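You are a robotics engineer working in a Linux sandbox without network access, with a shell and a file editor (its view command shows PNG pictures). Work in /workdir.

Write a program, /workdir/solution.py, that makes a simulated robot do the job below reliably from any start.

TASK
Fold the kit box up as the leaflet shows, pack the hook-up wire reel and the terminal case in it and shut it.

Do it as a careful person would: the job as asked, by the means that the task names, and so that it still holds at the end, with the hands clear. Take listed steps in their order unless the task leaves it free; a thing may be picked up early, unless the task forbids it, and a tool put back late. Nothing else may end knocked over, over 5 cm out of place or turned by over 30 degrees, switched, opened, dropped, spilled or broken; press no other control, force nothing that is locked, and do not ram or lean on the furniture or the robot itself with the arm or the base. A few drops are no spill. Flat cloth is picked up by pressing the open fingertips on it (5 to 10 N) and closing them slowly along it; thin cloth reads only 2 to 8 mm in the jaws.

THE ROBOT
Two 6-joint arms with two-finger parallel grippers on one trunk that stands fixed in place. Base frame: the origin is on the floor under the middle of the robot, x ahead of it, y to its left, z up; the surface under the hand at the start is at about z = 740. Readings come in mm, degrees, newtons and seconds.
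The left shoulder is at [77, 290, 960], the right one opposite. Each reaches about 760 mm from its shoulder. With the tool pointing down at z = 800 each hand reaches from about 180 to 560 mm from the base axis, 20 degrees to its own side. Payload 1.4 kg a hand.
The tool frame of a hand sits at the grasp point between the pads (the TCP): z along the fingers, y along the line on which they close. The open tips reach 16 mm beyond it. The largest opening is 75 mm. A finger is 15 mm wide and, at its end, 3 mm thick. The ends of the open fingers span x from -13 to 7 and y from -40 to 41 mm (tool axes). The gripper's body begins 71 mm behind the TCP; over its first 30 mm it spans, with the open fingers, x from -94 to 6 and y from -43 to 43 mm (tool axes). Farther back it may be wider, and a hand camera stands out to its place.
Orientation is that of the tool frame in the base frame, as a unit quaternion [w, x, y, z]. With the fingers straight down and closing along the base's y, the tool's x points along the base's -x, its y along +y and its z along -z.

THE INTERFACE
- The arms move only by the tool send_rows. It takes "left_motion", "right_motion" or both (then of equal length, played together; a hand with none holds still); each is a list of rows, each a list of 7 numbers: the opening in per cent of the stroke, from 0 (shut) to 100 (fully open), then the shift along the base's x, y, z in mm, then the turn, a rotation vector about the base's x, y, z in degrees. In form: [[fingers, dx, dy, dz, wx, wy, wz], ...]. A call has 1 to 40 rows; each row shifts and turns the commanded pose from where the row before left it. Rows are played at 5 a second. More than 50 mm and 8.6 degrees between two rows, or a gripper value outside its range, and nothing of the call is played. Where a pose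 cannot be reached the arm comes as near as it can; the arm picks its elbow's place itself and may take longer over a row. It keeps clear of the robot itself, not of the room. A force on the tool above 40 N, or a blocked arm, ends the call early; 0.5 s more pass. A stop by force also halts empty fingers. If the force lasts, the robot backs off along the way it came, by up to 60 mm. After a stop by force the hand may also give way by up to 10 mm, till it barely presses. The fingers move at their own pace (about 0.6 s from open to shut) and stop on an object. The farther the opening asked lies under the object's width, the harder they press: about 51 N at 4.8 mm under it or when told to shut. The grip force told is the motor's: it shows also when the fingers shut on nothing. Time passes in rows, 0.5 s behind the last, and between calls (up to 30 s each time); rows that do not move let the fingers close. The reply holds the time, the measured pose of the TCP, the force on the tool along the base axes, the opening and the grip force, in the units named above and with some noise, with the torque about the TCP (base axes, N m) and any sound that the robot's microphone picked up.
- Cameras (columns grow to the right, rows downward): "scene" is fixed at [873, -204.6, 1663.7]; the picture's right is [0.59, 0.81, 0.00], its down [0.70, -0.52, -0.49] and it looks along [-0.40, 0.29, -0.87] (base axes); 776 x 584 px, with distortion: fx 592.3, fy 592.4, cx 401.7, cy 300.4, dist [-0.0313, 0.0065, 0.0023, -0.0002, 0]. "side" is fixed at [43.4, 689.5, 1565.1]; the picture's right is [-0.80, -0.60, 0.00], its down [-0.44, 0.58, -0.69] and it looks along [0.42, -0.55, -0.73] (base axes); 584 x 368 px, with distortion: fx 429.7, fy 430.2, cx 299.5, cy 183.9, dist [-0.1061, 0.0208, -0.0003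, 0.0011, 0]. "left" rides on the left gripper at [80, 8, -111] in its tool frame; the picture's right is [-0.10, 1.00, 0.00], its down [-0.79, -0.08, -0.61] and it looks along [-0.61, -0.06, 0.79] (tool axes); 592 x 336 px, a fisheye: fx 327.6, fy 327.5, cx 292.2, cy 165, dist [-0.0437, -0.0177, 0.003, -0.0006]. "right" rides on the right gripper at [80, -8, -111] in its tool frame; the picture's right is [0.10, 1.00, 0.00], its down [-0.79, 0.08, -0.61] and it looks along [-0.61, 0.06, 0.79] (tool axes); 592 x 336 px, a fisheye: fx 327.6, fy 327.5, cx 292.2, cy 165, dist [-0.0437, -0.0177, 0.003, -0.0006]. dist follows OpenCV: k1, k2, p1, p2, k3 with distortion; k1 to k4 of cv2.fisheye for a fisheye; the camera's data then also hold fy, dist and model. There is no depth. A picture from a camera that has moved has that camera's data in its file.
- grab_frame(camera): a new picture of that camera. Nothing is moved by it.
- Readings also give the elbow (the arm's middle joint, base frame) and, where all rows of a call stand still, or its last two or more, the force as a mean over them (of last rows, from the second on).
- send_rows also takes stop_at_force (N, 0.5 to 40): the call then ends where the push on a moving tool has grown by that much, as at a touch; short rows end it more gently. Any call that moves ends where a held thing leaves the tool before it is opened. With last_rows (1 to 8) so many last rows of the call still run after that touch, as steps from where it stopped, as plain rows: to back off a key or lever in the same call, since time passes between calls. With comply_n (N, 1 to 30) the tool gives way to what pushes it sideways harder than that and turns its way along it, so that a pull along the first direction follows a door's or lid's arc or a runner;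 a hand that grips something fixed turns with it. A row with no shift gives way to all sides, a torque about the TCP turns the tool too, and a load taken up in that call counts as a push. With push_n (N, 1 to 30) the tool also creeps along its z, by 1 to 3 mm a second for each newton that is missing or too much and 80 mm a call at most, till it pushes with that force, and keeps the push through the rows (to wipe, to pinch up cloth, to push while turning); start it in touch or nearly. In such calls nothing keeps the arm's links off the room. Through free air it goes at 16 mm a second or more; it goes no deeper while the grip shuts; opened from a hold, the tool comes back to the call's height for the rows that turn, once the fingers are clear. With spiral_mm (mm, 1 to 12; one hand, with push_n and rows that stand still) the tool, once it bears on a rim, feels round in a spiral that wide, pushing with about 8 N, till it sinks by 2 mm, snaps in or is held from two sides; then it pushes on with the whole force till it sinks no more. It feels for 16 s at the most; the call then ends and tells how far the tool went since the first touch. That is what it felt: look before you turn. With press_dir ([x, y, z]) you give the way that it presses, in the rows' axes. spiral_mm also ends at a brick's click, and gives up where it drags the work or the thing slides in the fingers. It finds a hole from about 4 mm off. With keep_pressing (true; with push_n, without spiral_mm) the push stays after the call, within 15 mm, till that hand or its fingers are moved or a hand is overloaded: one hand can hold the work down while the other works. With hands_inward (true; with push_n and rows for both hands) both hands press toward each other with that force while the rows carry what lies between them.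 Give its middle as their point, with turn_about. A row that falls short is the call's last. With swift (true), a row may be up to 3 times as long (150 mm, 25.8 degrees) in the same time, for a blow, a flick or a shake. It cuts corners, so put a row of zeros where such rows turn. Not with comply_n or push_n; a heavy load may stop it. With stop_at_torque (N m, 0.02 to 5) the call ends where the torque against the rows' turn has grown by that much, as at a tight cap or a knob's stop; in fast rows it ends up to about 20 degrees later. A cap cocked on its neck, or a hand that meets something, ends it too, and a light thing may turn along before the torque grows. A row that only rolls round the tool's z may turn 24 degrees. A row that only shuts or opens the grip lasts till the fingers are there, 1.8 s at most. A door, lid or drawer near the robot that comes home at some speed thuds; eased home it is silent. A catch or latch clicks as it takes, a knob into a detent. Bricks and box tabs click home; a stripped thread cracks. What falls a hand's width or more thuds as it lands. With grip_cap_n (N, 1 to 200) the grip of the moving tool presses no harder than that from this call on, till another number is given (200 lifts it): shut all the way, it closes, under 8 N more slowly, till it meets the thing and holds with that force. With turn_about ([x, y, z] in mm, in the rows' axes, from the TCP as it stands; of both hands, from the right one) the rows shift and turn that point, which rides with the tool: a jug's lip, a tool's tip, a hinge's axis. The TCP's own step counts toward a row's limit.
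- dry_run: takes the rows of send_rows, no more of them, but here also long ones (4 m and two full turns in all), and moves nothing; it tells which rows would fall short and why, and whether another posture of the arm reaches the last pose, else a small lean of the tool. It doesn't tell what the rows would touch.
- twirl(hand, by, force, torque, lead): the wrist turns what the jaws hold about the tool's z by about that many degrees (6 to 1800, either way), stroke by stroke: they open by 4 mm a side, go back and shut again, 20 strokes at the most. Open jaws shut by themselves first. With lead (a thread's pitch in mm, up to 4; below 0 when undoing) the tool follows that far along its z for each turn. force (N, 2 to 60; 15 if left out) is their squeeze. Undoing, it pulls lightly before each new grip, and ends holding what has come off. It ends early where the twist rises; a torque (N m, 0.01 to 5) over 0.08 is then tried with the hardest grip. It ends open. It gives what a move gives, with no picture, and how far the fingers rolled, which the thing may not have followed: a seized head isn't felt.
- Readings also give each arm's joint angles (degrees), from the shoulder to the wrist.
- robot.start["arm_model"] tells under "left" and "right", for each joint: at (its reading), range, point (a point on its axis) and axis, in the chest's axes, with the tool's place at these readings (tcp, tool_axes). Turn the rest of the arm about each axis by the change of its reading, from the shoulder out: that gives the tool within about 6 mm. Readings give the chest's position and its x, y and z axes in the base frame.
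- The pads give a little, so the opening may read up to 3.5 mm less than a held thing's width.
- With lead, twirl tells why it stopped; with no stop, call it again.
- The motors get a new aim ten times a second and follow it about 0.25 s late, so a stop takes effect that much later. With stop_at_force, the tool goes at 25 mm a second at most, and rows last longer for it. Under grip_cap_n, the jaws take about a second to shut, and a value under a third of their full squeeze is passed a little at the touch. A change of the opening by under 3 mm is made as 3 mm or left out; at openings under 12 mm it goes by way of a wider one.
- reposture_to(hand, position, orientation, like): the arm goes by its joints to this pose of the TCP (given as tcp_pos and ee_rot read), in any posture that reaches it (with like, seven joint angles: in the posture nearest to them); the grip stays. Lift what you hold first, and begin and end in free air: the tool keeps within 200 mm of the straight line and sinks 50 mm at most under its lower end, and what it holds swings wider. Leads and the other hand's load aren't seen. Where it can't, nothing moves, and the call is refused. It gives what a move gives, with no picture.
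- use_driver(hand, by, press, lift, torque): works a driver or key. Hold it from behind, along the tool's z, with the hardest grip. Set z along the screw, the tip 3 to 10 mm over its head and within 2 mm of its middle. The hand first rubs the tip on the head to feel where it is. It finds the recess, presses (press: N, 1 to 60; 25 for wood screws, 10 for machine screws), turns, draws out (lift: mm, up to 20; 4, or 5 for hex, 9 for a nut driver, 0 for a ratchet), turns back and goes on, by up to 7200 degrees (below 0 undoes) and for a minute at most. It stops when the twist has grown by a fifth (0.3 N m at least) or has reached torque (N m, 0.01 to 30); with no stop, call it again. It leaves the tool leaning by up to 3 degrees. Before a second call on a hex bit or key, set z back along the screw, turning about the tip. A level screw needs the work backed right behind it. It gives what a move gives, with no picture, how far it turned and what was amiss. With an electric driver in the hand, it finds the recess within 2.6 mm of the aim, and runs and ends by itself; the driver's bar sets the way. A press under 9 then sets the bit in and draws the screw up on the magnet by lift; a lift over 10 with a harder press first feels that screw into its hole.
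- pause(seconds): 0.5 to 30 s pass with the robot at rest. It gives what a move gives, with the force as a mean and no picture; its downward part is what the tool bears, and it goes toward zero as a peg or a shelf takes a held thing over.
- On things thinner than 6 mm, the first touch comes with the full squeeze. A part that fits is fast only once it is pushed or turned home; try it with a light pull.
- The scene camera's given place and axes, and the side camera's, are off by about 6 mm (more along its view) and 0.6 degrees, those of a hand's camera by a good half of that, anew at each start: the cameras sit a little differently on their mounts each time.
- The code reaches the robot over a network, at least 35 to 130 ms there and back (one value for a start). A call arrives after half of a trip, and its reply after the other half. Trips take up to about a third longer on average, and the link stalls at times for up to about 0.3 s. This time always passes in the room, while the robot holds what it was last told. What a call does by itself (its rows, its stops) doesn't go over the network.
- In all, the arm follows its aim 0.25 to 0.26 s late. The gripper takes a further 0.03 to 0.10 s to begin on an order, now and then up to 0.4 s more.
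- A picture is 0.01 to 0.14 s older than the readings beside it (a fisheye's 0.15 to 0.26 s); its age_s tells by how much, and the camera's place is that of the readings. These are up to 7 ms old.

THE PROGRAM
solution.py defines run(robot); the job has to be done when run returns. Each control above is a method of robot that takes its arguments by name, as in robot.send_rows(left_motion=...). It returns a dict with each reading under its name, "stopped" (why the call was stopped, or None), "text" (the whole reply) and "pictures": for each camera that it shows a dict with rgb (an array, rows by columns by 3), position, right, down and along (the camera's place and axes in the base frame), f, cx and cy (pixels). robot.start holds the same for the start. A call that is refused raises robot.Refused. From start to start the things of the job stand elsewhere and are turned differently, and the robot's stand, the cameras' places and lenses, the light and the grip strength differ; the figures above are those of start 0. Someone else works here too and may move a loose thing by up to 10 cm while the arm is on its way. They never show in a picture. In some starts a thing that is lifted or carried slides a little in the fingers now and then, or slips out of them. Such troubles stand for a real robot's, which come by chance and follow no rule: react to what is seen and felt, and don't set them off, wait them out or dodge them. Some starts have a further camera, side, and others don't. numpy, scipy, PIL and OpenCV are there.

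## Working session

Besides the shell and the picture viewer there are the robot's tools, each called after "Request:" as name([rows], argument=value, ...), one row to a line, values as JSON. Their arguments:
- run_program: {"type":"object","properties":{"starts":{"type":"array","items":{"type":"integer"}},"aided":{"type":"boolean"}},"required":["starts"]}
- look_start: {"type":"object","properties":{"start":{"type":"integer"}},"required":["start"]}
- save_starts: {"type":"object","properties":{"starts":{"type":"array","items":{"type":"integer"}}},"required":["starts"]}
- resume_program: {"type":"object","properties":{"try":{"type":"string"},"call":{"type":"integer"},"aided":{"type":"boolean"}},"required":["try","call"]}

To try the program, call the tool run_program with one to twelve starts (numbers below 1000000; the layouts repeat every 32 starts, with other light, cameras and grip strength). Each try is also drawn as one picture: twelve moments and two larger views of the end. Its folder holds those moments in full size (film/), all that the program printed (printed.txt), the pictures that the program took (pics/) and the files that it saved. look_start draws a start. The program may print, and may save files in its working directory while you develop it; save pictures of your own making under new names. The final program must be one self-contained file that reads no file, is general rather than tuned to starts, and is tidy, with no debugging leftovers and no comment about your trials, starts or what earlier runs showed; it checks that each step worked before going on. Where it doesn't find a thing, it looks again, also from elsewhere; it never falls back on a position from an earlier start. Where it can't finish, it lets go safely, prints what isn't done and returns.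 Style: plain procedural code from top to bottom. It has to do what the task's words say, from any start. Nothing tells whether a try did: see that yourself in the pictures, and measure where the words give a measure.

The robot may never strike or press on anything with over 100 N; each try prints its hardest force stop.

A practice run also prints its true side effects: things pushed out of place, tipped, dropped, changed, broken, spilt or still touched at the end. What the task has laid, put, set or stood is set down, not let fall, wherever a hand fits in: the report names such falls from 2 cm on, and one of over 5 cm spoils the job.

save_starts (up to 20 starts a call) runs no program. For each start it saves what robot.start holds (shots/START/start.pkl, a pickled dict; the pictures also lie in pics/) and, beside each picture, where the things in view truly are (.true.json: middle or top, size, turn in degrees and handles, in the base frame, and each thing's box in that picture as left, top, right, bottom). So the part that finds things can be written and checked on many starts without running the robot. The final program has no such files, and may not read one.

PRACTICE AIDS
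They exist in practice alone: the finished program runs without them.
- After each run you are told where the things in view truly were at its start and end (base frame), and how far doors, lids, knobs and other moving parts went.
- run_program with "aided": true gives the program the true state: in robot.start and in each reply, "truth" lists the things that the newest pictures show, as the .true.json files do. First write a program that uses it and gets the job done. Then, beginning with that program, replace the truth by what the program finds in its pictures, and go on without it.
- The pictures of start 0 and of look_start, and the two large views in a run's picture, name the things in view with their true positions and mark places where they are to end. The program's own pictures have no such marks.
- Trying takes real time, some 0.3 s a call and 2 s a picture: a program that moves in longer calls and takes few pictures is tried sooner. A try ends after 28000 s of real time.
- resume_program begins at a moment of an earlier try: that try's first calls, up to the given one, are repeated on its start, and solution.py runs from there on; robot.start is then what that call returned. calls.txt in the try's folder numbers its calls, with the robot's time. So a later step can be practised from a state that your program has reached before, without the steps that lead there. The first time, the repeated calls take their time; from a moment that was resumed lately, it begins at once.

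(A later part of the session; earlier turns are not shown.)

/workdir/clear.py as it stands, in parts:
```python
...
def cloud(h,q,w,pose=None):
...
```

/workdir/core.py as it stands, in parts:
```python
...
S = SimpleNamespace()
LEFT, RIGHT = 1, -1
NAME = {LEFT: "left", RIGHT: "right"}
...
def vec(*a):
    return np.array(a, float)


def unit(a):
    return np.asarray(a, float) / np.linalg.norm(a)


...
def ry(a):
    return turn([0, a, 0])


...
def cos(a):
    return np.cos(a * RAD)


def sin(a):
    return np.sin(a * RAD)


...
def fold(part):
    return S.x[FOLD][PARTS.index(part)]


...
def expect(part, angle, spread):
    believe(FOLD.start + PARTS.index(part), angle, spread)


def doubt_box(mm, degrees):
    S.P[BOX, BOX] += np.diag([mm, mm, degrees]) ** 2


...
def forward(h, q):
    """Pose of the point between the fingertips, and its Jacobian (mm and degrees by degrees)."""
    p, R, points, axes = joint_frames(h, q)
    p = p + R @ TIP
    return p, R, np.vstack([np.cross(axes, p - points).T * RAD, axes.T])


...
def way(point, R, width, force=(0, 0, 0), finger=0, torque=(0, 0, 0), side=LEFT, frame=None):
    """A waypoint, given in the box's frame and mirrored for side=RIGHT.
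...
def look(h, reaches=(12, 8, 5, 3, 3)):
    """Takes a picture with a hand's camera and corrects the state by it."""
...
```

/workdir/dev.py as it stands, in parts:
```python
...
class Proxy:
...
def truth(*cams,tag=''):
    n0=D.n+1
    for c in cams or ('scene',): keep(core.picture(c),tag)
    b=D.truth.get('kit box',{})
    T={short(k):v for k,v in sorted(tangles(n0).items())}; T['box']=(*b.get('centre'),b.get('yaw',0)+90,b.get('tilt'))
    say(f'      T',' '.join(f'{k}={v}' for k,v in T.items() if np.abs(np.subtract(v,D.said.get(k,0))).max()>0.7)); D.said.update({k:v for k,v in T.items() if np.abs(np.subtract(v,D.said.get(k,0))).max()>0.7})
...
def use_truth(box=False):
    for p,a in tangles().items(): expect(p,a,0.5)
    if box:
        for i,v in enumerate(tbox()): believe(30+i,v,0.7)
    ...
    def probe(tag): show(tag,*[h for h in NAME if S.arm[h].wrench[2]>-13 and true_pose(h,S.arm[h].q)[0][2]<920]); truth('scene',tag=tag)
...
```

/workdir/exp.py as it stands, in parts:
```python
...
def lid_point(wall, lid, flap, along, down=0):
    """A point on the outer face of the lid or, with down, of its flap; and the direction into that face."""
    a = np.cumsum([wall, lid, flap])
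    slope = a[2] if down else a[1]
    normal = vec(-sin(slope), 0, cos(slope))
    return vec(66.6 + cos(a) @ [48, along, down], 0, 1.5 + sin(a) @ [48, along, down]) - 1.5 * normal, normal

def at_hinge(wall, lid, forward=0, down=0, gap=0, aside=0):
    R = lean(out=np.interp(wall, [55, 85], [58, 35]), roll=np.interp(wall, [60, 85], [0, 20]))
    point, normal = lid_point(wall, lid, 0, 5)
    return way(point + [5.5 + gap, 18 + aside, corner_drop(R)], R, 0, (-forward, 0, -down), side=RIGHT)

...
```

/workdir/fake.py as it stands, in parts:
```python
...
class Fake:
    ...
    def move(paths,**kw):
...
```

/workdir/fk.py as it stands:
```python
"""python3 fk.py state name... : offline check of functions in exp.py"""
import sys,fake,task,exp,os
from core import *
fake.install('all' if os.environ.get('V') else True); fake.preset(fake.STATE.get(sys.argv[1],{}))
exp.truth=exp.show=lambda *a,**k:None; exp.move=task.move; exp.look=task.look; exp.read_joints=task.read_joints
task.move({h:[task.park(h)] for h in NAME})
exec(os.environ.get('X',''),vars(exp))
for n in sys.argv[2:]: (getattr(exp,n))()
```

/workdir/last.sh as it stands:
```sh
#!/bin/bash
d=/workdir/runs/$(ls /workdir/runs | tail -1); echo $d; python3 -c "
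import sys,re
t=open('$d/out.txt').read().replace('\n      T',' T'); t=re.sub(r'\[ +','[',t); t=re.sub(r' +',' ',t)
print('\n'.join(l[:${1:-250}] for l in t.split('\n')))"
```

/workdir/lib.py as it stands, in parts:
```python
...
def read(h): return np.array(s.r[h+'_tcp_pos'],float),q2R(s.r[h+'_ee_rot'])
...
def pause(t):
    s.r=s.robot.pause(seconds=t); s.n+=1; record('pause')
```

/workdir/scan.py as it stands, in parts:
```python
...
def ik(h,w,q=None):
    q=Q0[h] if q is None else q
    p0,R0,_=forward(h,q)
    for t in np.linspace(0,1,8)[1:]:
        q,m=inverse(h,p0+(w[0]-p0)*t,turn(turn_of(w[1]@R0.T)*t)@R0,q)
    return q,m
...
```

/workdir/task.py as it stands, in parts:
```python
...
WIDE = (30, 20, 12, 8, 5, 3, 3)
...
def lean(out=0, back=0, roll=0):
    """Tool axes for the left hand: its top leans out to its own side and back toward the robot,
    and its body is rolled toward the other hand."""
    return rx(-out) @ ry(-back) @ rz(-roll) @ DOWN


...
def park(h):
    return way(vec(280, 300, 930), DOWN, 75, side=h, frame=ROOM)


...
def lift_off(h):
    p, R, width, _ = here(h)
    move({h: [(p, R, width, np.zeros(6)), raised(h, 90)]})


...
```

```bash
cd /workdir
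python3 - <<'E'
s=open('exp.py').read()
a=s.index("def at_hinge")
s=s[:a]+'''def bracket(wall, lid, forward=0, down=0, gap=0, aside=0, shift=0):
    """The open right hand with one finger behind the back wall and the other on the lid."""
    on_top, normal = lid_point(wall, lid, 0, 50)
    rear = vec(66.6 + 48 * cos(wall) + 5.5, 11, 48 * sin(wall) - 3.5)
    front = on_top - 4.5 * normal - [0, 11, 0]
    y = unit(rear - front)
    z = unit([0, y[2], -y[1]])
    push, press = vec(-forward, 0, 0), down * normal
    return way((rear + front) / 2 + [gap + shift, aside, 0], np.c_[np.cross(y, z), y, z], min(75, np.linalg.norm(rear - front)), push + press,
               torque=np.cross((rear - front) / 2000, push - press), side=RIGHT)

def lower_lid():
    h = LEFT
    wall0, lid0 = fold("back wall"), fold("lid")
    def hold(down=0, height=0):
        return way(vec(-63 - height, 0, 54 + height), ry(-38) @ lean(out=20, roll=90), 0, (0, 0, -down))
    task.move({h: [hold(height=50), hold(height=10)], -h: [way(vec(60, 170, 130), lean(out=50), 60, side=-h), bracket(wall0, lid0, gap=20, aside=110)]}, spin=8)
    task.move({h: [hold(), hold(8)]}, speed=5)
    task.move({-h: [bracket(wall0, lid0, gap=14)]}, rest=1); task.probe('behind')
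    for stage in ([(wall0, lid0), (58, lid0, 1.2), (72, lid0, 1.7)], [(82, lid0, 2), (90, lid0 + 2, 2.5)], [(88, 55, 1, 1)], [(86, 58, 0, 1.2)]):
        task.move({-h: [bracket(*s) for s in stage]}, speed=6, rest=1); task.probe(str(stage[-1]))
    expect("back wall", 85, 3); expect("lid", 60, 5); doubt_box(3, 2)
    task.move({h: [hold(), hold(height=25), way(vec(-80, 110, 110), lean(out=35, back=20, roll=50), 75)]}, spin=8, rest=1)
    task.look(h, WIDE)

def tuck_flap():
    h = LEFT
    truth('scene'); use_truth(True)
    flap0 = fold("lid flap")
    R = ry(-12) @ lean(out=20, roll=90)
    def sweep(flap, force=0, gap=0, height=0):
        edge = lid_point(86, 68, flap, 123, 40)[0]
        return way(edge + [-3.5 - gap, 0, height - 8], R, 0, (force, 0, -0.25 * force))
    task.move({h: [sweep(flap0, gap=30, height=30), sweep(flap0, gap=12)], -h: [bracket(86, 62, 0, 1.3), bracket(86, 68, 0, 1.5)]}, spin=8, rest=1); task.probe('ready')
    for stage in ([(flap0, 0), (62, 2), (75, 3)], [(90, 4.2), (104, 5.2)]):
        task.move({h: [sweep(*s) for s in stage], -h: [bracket(86, 68, s[1], 1.5) for s in stage]}, speed=4, rest=1)
        task.probe(str(stage[-1]))
    for lid, down in ((74, 6), (80, 8)):
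        task.move({h: [sweep(102, 5)], -h: [bracket(87, lid, 5, down)]}, speed=3, spin=2, rest=1)
        task.probe(f'lid {lid}')
    task.move({h: [sweep(102, gap=14, height=2), sweep(102, gap=40, height=30)], -h: [bracket(87, 80, 0, 6)] * 2}, speed=10, rest=1); task.probe('off')
    task.move({-h: [bracket(89, 90, 0, 10)]}, speed=3, spin=2, rest=2); task.probe('pressed')
    S.robot.pause(seconds=6)
    task.move({-h: [bracket(89, 90), bracket(89, 80, gap=10)]}, rest=2); task.probe('end')
    lift_off(-h); task.probe('free')
    task.move({h: [park(h)] for h in NAME})
    S.robot.pause(seconds=25); truth('scene', 'side')
'''
open('exp.py','w').write(s)
E
X="S.x[BOX]=410,-5,-10; use_truth=lambda *a:0; [expect(p,a,1) for p,a in (('back wall',45),('lid',45),('lid flap',49),('left lid wing',103),('right lid wing',103))]" V=1 python3 fk.py raise_back lower_lid tuck_flap 2>&1 | tail -32
```

```text
<module>:6 gap (187, 'w5', 'w5') lim (18, 'r', 4) low (277, 'body') box (226, 'body', 'front wall') plat (148, 'finger')
lower_lid:242 gap (209, 'finger', 'finger') lim (21, 'r', 5) low (50, 'body') box (81, 'body', 'lid flap') plat (156, 'finger')
lower_lid:243 gap (201, 'finger', 'finger') lim (36, 'l', 3) low (88, 'body') box (68, 'cam', 'left side') plat (52, 'body')
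lower_lid:244 gap (154, 'body', 'cam') lim (23, 'r', 5) low (50, 'body') box (12, 'body', 'lid') plat (262, 'cam')
lower_lid:246 gap (127, 'body', 'cam') lim (29, 'r', 5) low (50, 'body') box (-1, 'body', 'lid') plat (226, 'cam')
lower_lid:246 gap (112, 'body', 'finger') lim (31, 'r', 5) low (54, 'cam') box (-6, 'motor', 'right lid wing') plat (209, 'cam')
lower_lid:246 gap (119, 'body', 'finger') lim (37, 'r', 5) low (53, 'cam') box (-9, 'motor', 'right lid wing') plat (222, 'cam')
lower_lid:246 gap (125, 'body', 'finger') lim (39, 'r', 5) low (53, 'cam') box (-10, 'motor', 'right lid wing') plat (228, 'cam')
lower_lid:248 gap (81, 'finger', 'finger') lim (34, 'l', 3) low (90, 'body') box (30, 'body', 'lid flap') plat (67, 'body')
tuck_flap:259 gap (97, 'finger', 'finger') lim (39, 'r', 5) low (53, 'cam') box (26, 'body', 'back wall') plat (230, 'cam')
tuck_flap:261 gap (32, 'finger', 'finger') lim (41, 'r', 5) low (56, 'cam') box (29, 'body', 'lid') plat (214, 'cam')
tuck_flap:261 gap (0, 'finger', 'finger') lim (40, 'r', 5) low (56, 'cam') box (28, 'body', 'lid') plat (200, 'cam')
tuck_flap:264 gap (1, 'finger', 'finger') lim (41, 'r', 5) low (58, 'cam') box (23, 'body', 'lid') plat (186, 'cam')
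tuck_flap:264 gap (1, 'finger', 'finger') lim (48, 'r', 5) low (65, 'cam') box (22, 'body', 'lid') plat (183, 'cam')
tuck_flap:266 gap (21, 'finger', 'finger') lim (54, 'r', 5) low (73, 'cam') box (24, 'body', 'lid') plat (203, 'cam')
tuck_flap:267 gap (60, 'w5', 'fore') lim (52, 'r', 4) low (76, 'cam') box (26, 'body', 'lid') plat (224, 'cam')
tuck_flap:269 gap (63, 'w5', 'fore') lim (53, 'r', 5) low (78, 'cam') box (26, 'cam', 'lid flap') plat (248, 'cam')
lift_off:86 gap (96, 'body', 'finger') lim (53, 'r', 5) low (78, 'cam') box (33, 'body', 'lid') plat (256, 'cam')
tuck_flap:271 gap (79, 'body', 'finger') lim (20, 'r', 4) low (176, 'cam') box (69, 'cam', 'lid flap') plat (145, 'finger')
```

```bash
cd /workdir && python3 - <<'E'
from scan import *
from exp import lid_point
S.x[BOX]=410,0,0
def cmd(h,w):
    q,m=ik(h,w); J=forward(h,q)[2]; t=J[:3].T@w[3][:3]/RAD/1000+J[3:].T@w[3][3:]
    return q+t/STIFFNESS+FLEX*t
def bracket(wall, lid, s, va, vb, forward=0, down=0):
    on_top, normal = lid_point(wall, lid, 0, s)
    rear = vec(66.6 + 48 * cos(wall) + 5.5, va, 48 * sin(wall) - 3.5)
    front = on_top - 4.5 * normal + [0, vb, 0]
    y = unit(rear - front); z = unit([0, y[2], -y[1]])
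    push, press = vec(-forward, 0, 0), down * normal
    return way((rear + front) / 2, np.c_[np.cross(y, z), y, z], min(75, np.linalg.norm(rear - front)), push + press, torque=np.cross((rear - front) / 2000, push - press), side=RIGHT)
for s,va,vb in ((50,11,-11),(36,10,-6),(36,18,2),(30,15,1)):
  for out,back,v in ((20,12,0),(40,12,0),(40,16,5),(50,16,5)):
    o=[]
    for lid,down in ((68,2),(78,9)):
        r=bracket(86,lid,s,va,vb,4.5,down); l=way(vec(-52,v,54),ry(-back)@lean(out=out,roll=90),0,(4.5,0,-1))
        o.append(clear.gap(clear.cloud(1,cmd(1,l),0),clear.cloud(-1,cmd(-1,r),r[2])))
    print(s,va,vb,'|',out,back,v,o)
E
```

```text
50 11 -11 | 20 12 0 [(1, 'finger', 'finger'), (2, 'finger', 'finger')]
50 11 -11 | 40 12 0 [(2, 'finger', 'finger'), (5, 'finger', 'finger')]
50 11 -11 | 40 16 5 [(3, 'finger', 'finger'), (11, 'finger', 'finger')]
50 11 -11 | 50 16 5 [(1, 'finger', 'finger'), (14, 'finger', 'finger')]
36 10 -6 | 20 12 0 [(7, 'finger', 'finger'), (14, 'finger', 'finger')]
36 10 -6 | 40 12 0 [(10, 'finger', 'finger'), (19, 'finger', 'finger')]
36 10 -6 | 40 16 5 [(15, 'finger', 'finger'), (25, 'finger', 'finger')]
36 10 -6 | 50 16 5 [(15, 'finger', 'finger'), (28, 'finger', 'finger')]
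36 18 2 | 20 12 0 [(10, 'finger', 'finger'), (21, 'finger', 'finger')]
36 18 2 | 40 12 0 [(15, 'finger', 'finger'), (26, 'finger', 'finger')]
36 18 2 | 40 16 5 [(19, 'finger', 'finger'), (32, 'finger', 'finger')]
36 18 2 | 50 16 5 [(19, 'finger', 'finger'), (34, 'finger', 'finger')]
30 15 1 | 20 12 0 [(15, 'finger', 'finger'), (24, 'finger', 'finger')]
30 15 1 | 40 12 0 [(19, 'finger', 'finger'), (29, 'finger', 'finger')]
30 15 1 | 40 16 5 [(24, 'finger', 'finger'), (35, 'finger', 'finger')]
30 15 1 | 50 16 5 [(23, 'finger', 'finger'), (38, 'finger', 'finger')]
```

```bash
cd /workdir && python3 clear.py
```

```text
('body', 'body') 37 [ 0.  1.  2.  4. 30.]
('body', 'cam') 13 [-16. -13. -12.  -9.  -2.]
('body', 'finger') 30 [ 0.  1.  2.  3. 23.]
('body', 'motor') 45 [-26. -14.  -7.  -2.   1.]
('body', 'stick') 2 [-5.  -4.5 -4.  -3.5 -3. ]
('body', 'w4') 3 [-31.  -27.  -23.   -2.5  18. ]
('body', 'w5') 57 [-35.  -7.  -3.   3.  38.]
('cam', 'cam') 4 [-10.    -7.75  -4.5   -1.25   1.  ]
('cam', 'finger') 6 [-17. -14.  -9.  -4.  -1.]
('cam', 'motor') 10 [-37.   -32.5  -22.5  -19.75 -12.  ]
('cam', 'stick') 4 [-24.   -18.75 -15.   -11.    -5.  ]
('cam', 'w4') 2 [-18.  -17.5 -17.  -16.5 -16. ]
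('cam', 'w5') 27 [-25.  -17.5 -10.   -1.   11. ]
('finger', 'finger') 17 [0. 0. 1. 1. 7.]
('finger', 'motor') 13 [-24. -10.  -7.  -3.   2.]
('fore', 'w4') 4 [-29.   -27.5  -22.   -11.75   4.  ]
('fore', 'w5') 3 [-12.   -3.    6.   10.5  15. ]
('motor', 'stick') 4 [-26.   -25.25 -22.   -19.   -19.  ]
('motor', 'w5') 4 [ 1.   1.   9.  17.5 19. ]
('stick', 'w5') 2 [-14. -13. -12. -11. -10.]
('w4', 'w5') 27 [-24.   -5.5  -3.    3.5  10. ]
('w5', 'w5') 39 [-23.   0.   8.  12.  22.]
```

```bash
cd /workdir && python3 - <<'E'
s=open('exp.py').read()
s=s.replace("lid_point(wall, lid, 0, 50)","lid_point(wall, lid, 0, 37)").replace("+ 5.5, 11, 48","+ 5.5, 18, 48").replace("4.5 * normal - [0, 11, 0]","4.5 * normal + [0, 1, 0]")
s=s.replace("push, press = vec(-forward, 0, 0), down * normal","push, press = forward * vec(-1, -0.15, 0), down * normal")
s=s.replace("R = ry(-12) @ lean(out=20, roll=90)","R = ry(-15) @ lean(out=40, roll=90)")
s=s.replace("edge + [-3.5 - gap, 0, height - 8], R, 0, (force, 0, -0.25 * force))","edge + [-3.5 - gap, 3, height - 6], R, 0, force * vec(1, -0.15, -0.25))")
s=s.replace("[(flap0, 0), (62, 2), (75, 3)], [(90, 4.2), (104, 5.2)]","[(flap0, 0), (62, 2), (75, 2.8)], [(90, 3.7), (104, 4.5)]").replace("sweep(102, 5)], -h: [bracket(87, lid, 5, down)]","sweep(102, 4.3)], -h: [bracket(87, lid, 4.3, down)]")
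s=s.replace("((74, 6), (80, 8))","((74, 8), (80, 10))").replace("bracket(87, 80, 0, 6)","bracket(87, 80, 0, 8)").replace("bracket(89, 90, 0, 10)","bracket(89, 90, 0, 13)")
s=s.replace("[(88, 55, 1, 1)], [(86, 58, 0, 1.2)]","[(88, 55, 1, 1.3)], [(86, 58, 0, 1.6)]").replace("bracket(86, 62, 0, 1.3), bracket(86, 68, 0, 1.5)","bracket(86, 62, 0, 2), bracket(86, 68, 0, 2.3)").replace("s[1], 1.5)","s[1], 2.3)")
open('exp.py','w').write(s)
E
X="S.x[BOX]=410,-5,-10; use_truth=lambda *a:0; [expect(p,a,1) for p,a in (('back wall',45),('lid',45),('lid flap',49),('left lid wing',103),('right lid wing',103))]" python3 fk.py raise_back lower_lid tuck_flap 2>&1 | tail -32
```

```text
lower_lid:246 gap (135, 'body', 'cam') lim (28, 'r', 5) low (43, 'body') box (-1, 'body', 'lid') plat (228, 'cam')
lower_lid:246 gap (124, 'body', 'finger') lim (31, 'r', 5) low (49, 'cam') box (-1, 'body', 'lid') plat (211, 'cam')
lower_lid:246 gap (130, 'body', 'finger') lim (36, 'r', 5) low (48, 'cam') box (-1, 'body', 'lid') plat (223, 'cam')
lower_lid:246 gap (136, 'body', 'finger') lim (37, 'r', 5) low (48, 'cam') box (-1, 'body', 'lid flap') plat (228, 'cam')
tuck_flap:261 gap (11, 'finger', 'finger') lim (38, 'r', 5) low (51, 'cam') box (27, 'body', 'back wall') plat (204, 'cam')
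tuck_flap:264 gap (17, 'finger', 'finger') lim (39, 'r', 5) low (52, 'cam') box (24, 'body', 'lid') plat (184, 'cam')
tuck_flap:264 gap (29, 'finger', 'finger') lim (46, 'r', 5) low (58, 'cam') box (23, 'body', 'lid') plat (184, 'cam')
```

Request:
resume_program(try="040_start0", call=323, aided=true)

```text
start 0: the program ran to its end; ended at 594 s after 39 calls; force stops 0; side effects: none; picture: runs/044_start0/film.png
truly, at the start (base frame, mm): kit box middle [400.0, -46.0, 741.0], turned -103.0 degrees; hook-up wire reel middle [387.0, -248.0, 749.0], turned -128.0 degrees; kit box inside top [401.0, -46.0, 743.0], turned -103.0 degrees; terminal case middle [378.0, 189.0, 749.0], turned -97.0 degrees; kit box right front ear middle [287.0, -129.0, 741.0], turned to -0.0 degrees (shut 90.0, open 0.0); kit box left front ear middle [333.0, 77.0, 741.0], turned to -0.0 degrees (shut 90.0, open 0.0); kit box right side middle [377.0, -149.0, 741.0], turned to -0.0 degrees (shut 90.0, open 0.0); kit box front wall middle [311.0, -26.0, 741.0], turned to -0.0 degrees (shut 90.0, open 0.0); kit box wall top middle [284.0, -20.0, 741.0], turned to -0.0 degrees (shut 90.0, open 0.0); kit box inner wall middle [258.0, -14.0, 741.0], turned to 0.0 degrees (shut 90.0, open 0.0); kit box left side middle [423.0, 57.0, 741.0], turned to -0.0 degrees (shut 90.0, open 0.0); kit box right back ear middle [465.0, -169.0, 741.0], turned to 0.0 degrees (shut 90.0, open 0.0); kit box back wall middle [488.0, -66.0, 741.0], turned to -0.0 degrees (shut 90.0, open 0.0); kit box left back ear middle [511.0, 37.0, 741.0], turned to 0.0 degrees (shut 90.0, open 0.0); kit box right lid wing middle [554.0, -178.0, 741.0], turned to 0.0 degrees (shut 90.0, open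 0.0); kit box lid middle [572.0, -84.0, 741.0], turned to -0.0 degrees (shut 90.0, open 0.0)
truly, at the end (base frame, mm): kit box middle [251.0, 75.0, 741.0], turned -129.0 degrees; hook-up wire reel middle [387.0, -248.0, 749.0], turned -128.0 degrees; kit box inside top [252.0, 74.0, 743.0], turned -129.0 degrees; terminal case middle [378.0, 189.0, 749.0], turned -97.0 degrees; kit box left side middle [302.0, 138.0, 766.0], turned to 91.4 degrees (shut 90.0, open 0.0); kit box wall top middle [201.0, 115.0, 790.0], turned to 90.0 degrees (shut 90.0, open 0.0); kit box left lid wing middle [372.0, 71.0, 840.0], turned to 103.3 degrees (shut 90.0, open 0.0); kit box front wall middle [199.0, 117.0, 766.0], turned to 89.4 degrees (shut 90.0, open 0.0); kit box inner wall middle [204.0, 113.0, 766.0], turned to 89.1 degrees (shut 90.0, open 0.0); kit box right lid wing middle [280.0, -42.0, 840.0], turned to 103.3 degrees (shut 90.0, open 0.0); kit box left back ear middle [335.0, 77.0, 765.0], turned to 87.8 degrees (shut 90.0, open 0.0); kit box lid flap middle [338.0, 5.0, 910.0], turned to 46.8 degrees (shut 90.0, open 0.0); kit box lid middle [339.0, 4.0, 834.0], turned to 39.1 degrees (shut 90.0, open 0.0); kit box back wall middle [317.0, 22.0, 757.0], turned to 41.2 degrees (shut 90.0, open 0.0); kit box right back ear middle [267.0, -8.0, 766.0], turned to 85.4 degrees (shut 90.0, open 0.0); kit box right side middle [199.0, 12.0, 766.0], turned to 89.3 degrees (shut 90.0, open 0.0)
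truly, parts that move: kit box right front ear turns from 90 (shut) to 0 (open) degrees: -0 at the start, -0 to 90.4 on the way, 89.6 at the end; kit box left front ear turns from 90 (shut) to 0 (open) degrees: -0 at the start, -0 to -0 on the way, -0 at the end; kit box right side turns from 90 (shut) to 0 (open) degrees: -0 at the start, -0 to 89.3 on the way, 89.3 at the end; kit box front wall turns from 90 (shut) to 0 (open) degrees: -0 at the start, -0 to 90.5 on the way, 89.4 at the end; kit box wall top turns from 90 (shut) to 0 (open) degrees: -0 at the start, -0 to 90.3 on the way, 90 at the end; kit box inner wall turns from 90 (shut) to 0 (open) degrees: 0 at the start, 0 to 89.1 on the way, 89.1 at the end; kit box left side turns from 90 (shut) to 0 (open) degrees: -0 at the start, -0 to 91.4 on the way, 91.4 at the end; kit box right back ear turns from 90 (shut) to 0 (open) degrees: 0 at the start, 0 to 90 on the way, 85.4 at the end
```

```bash
cd /workdir && ./last.sh 300
```

```text
/workdir/runs/044_start0
 T bw=44.4 fw=89.4 iw=88.9 lbe=88.0 llw=103.4 ls=91.4 l=45.3 lf=50.6 rbe=85.7 rlw=103.6 rs=89.2 wt=90.3 box=(410.0, -5.0, 741.0, -12.0, 0)
== checkpoint fixb call 324 t=518.1 cpu=1
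[327] behind l: tip[-65.8 -1.7 54.6] lag[-2.8 -1.7 0.6] F[-3.3 -0.2 9.7] w0.0 r: tip[120.1 -9.1 50.1] lag[-0.6 0.4 -0.9] F[-1.7 -0.5 1.6] w45.6 T rfe=89.6 box=(412.0, -6.0, 741.0, -12.0, 0)
[329] (72, np.float64(45.3), 1.7) l: tip[-65.6 -1.8 54.6] lag[-2.6 -1.8 0.6] F[-4. 1. 10.6] w0.0 r: tip[77.1 -10.1 59.9] lag[-1.3 -0.6 -2.6] F[2.6 0.3 -1.6] w45.6 T bw=79.5 lbe=89.2 l=44.3 rbe=88.8
[331] (90, np.float64(47.3), 2.5) l: tip[-65.8 -1.8 54.4] lag[-2.8 -1.8 0.4] F[-6.3 -0. 12.1] w0.0 r: tip[60.7 -10.2 61. ] lag[2.9 -0.7 -0.8] F[5.9 0.8 -2.6] w48.7 T bw=90.5 fw=90.5 lbe=90.0 l=53.1 rbe=90.0 rfe=90.4 box=(412.0, -6.0, 742.0, -12.0, 1)
[333] (88, 55, 1, 1.3) l: tip[-65.6 -1.7 54.6] lag[-2.6 -1.7 0.6] F[-3. 0.4 9.7] w0.0 r: tip[59.8 -10.1 58.1] lag[1.7 -0.6 -2.4] F[2. 0.9 -1.1] w48.7 T l=59.2 rfe=89.7 box=(412.0, -6.0, 742.0, -12.0, 0)
[335] (86, 58, 0, 1.6) l: tip[-65.6 -1.7 54.5] lag[-2.6 -1.7 0.5] F[-3.6 0.4 10.2] w0.0 r: tip[59.7 -10.7 57.5] lag[0.2 -1.2 -2.7] F[0.1 -0.8 0.2] w48.7 T box=(412.0, -6.0, 741.0, -12.0, 0)
[338] look l 49/227 box [413.7 -5.4 -14.6] err [51.7 -17.4 2.4] rbe=86~0/87.1 bw=81~2/57.4 l=54~2/48.9
== checkpoint lower_lid call 338 t=537.2 cpu=1 T bw=57.4 fw=89.4 lbe=88.4 l=48.9 rbe=87.1 box=(362.0, 12.0, 741.0, -17.0, 0)
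[340] ready l: tip[-96.1 5.3 80. ] lag[-3.1 2.3 -2. ] F[-1.3 -0.6 0.9] w0.0 r: tip[50.4 -15.8 47.9] lag[-7. -6.3 -9.8] F[-0.4 -1. -0.7] w48.7 T bw=54.0 box=(299.0, 34.0, 741.0, -21.0, 0)
[342] (75, 2.8) l: tip[-54.3 0.2 77.2] lag[17.1 -2.8 9.2] F[-1.3 0.1 0.8] w0.0 r: tip[35.3 -14.8 46.4] lag[-22.1 -5.3 -11.3] F[0.5 -0.3 0. ] w48.7 T bw=53.2 l=47.4 box=(283.0, 41.0, 741.0, -22.0, 0)
[344] (104, 4.5) l: tip[-24.8 -0.5 75.1] lag[29.1 -3.5 16.6] F[-2.1 0.2 0.4] w0.0 r: tip[23. -16.3 44.9] lag[-34.4 -6.8 -12.8] F[0.7 -0.1 -0.6] w48.7 T bw=46.4 l=41.2 lf=46.9 rbe=86.0 box=(268.0, 56.0, 741.0, -29.0, 0)
[346] lid 74 l: tip[-25.1 -0.2 77.3] lag[30.2 -3.2 18.4] F[1.6 0.2 -1.1] w0.0 r: tip[-5.7 -37.7 21.7] lag[-61. -28.2 -34. ] F[-0.6 -0.9 3. ] w48.4 T bw=41.3 l=39.5 box=(251.0, 73.0, 741.0, -38.0, 0)
[348] lid 80 l: tip[-25.2 -0.2 77.3] lag[30.1 -3.2 18.4] F[1.2 -0.7 -0.8] w0.0 r: tip[-6.3 -38.3 20. ] lag[-60.9 -28.8 -34. ] F[0.5 0.1 2.5] w48.4 T box=(251.0, 75.0, 741.0, -39.0, 0)
[350] off l: tip[-95.5 3.4 90.2] lag[-0.3 0.4 1.4] F[2. -0.7 -0.4] w0.0 r: tip[-3.5 -39.6 18.6] lag[-58. -30.1 -35.4] F[-4.1 -0.8 3.4] w48.0 T 
[352] pressed l: tip[-95.6 3.5 90.5] lag[-0.3 0.5 1.7] F[0.3 -0.3 -0.4] w0.0 r: tip[6.7 -42.1 13.7] lag[-45. -32.6 -36.6] F[-4.4 0.4 8. ] w48.0 T 
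[355] end l: tip[-96.6 3.5 90.4] lag[-1.4 0.5 1.6] F[0.4 0.3 -0.7] w0.0 r: tip[62. -10.8 52.6] lag[-0.6 -1.3 -0.9] F[0.9 1.6 -0.2] w48.7 T 
[357] free l: tip[-96.7 3.5 90.4] lag[-1.5 0.5 1.6] F[0.7 -0.6 0.2] w0.0 r: tip[63.6 -10.8 143.3] lag[1. -1.3 -0.1] F[-0.3 0.7 -0.9] w48.7 T T 
== checkpoint tuck_flap call 362 t=568.4 cpu=2
```

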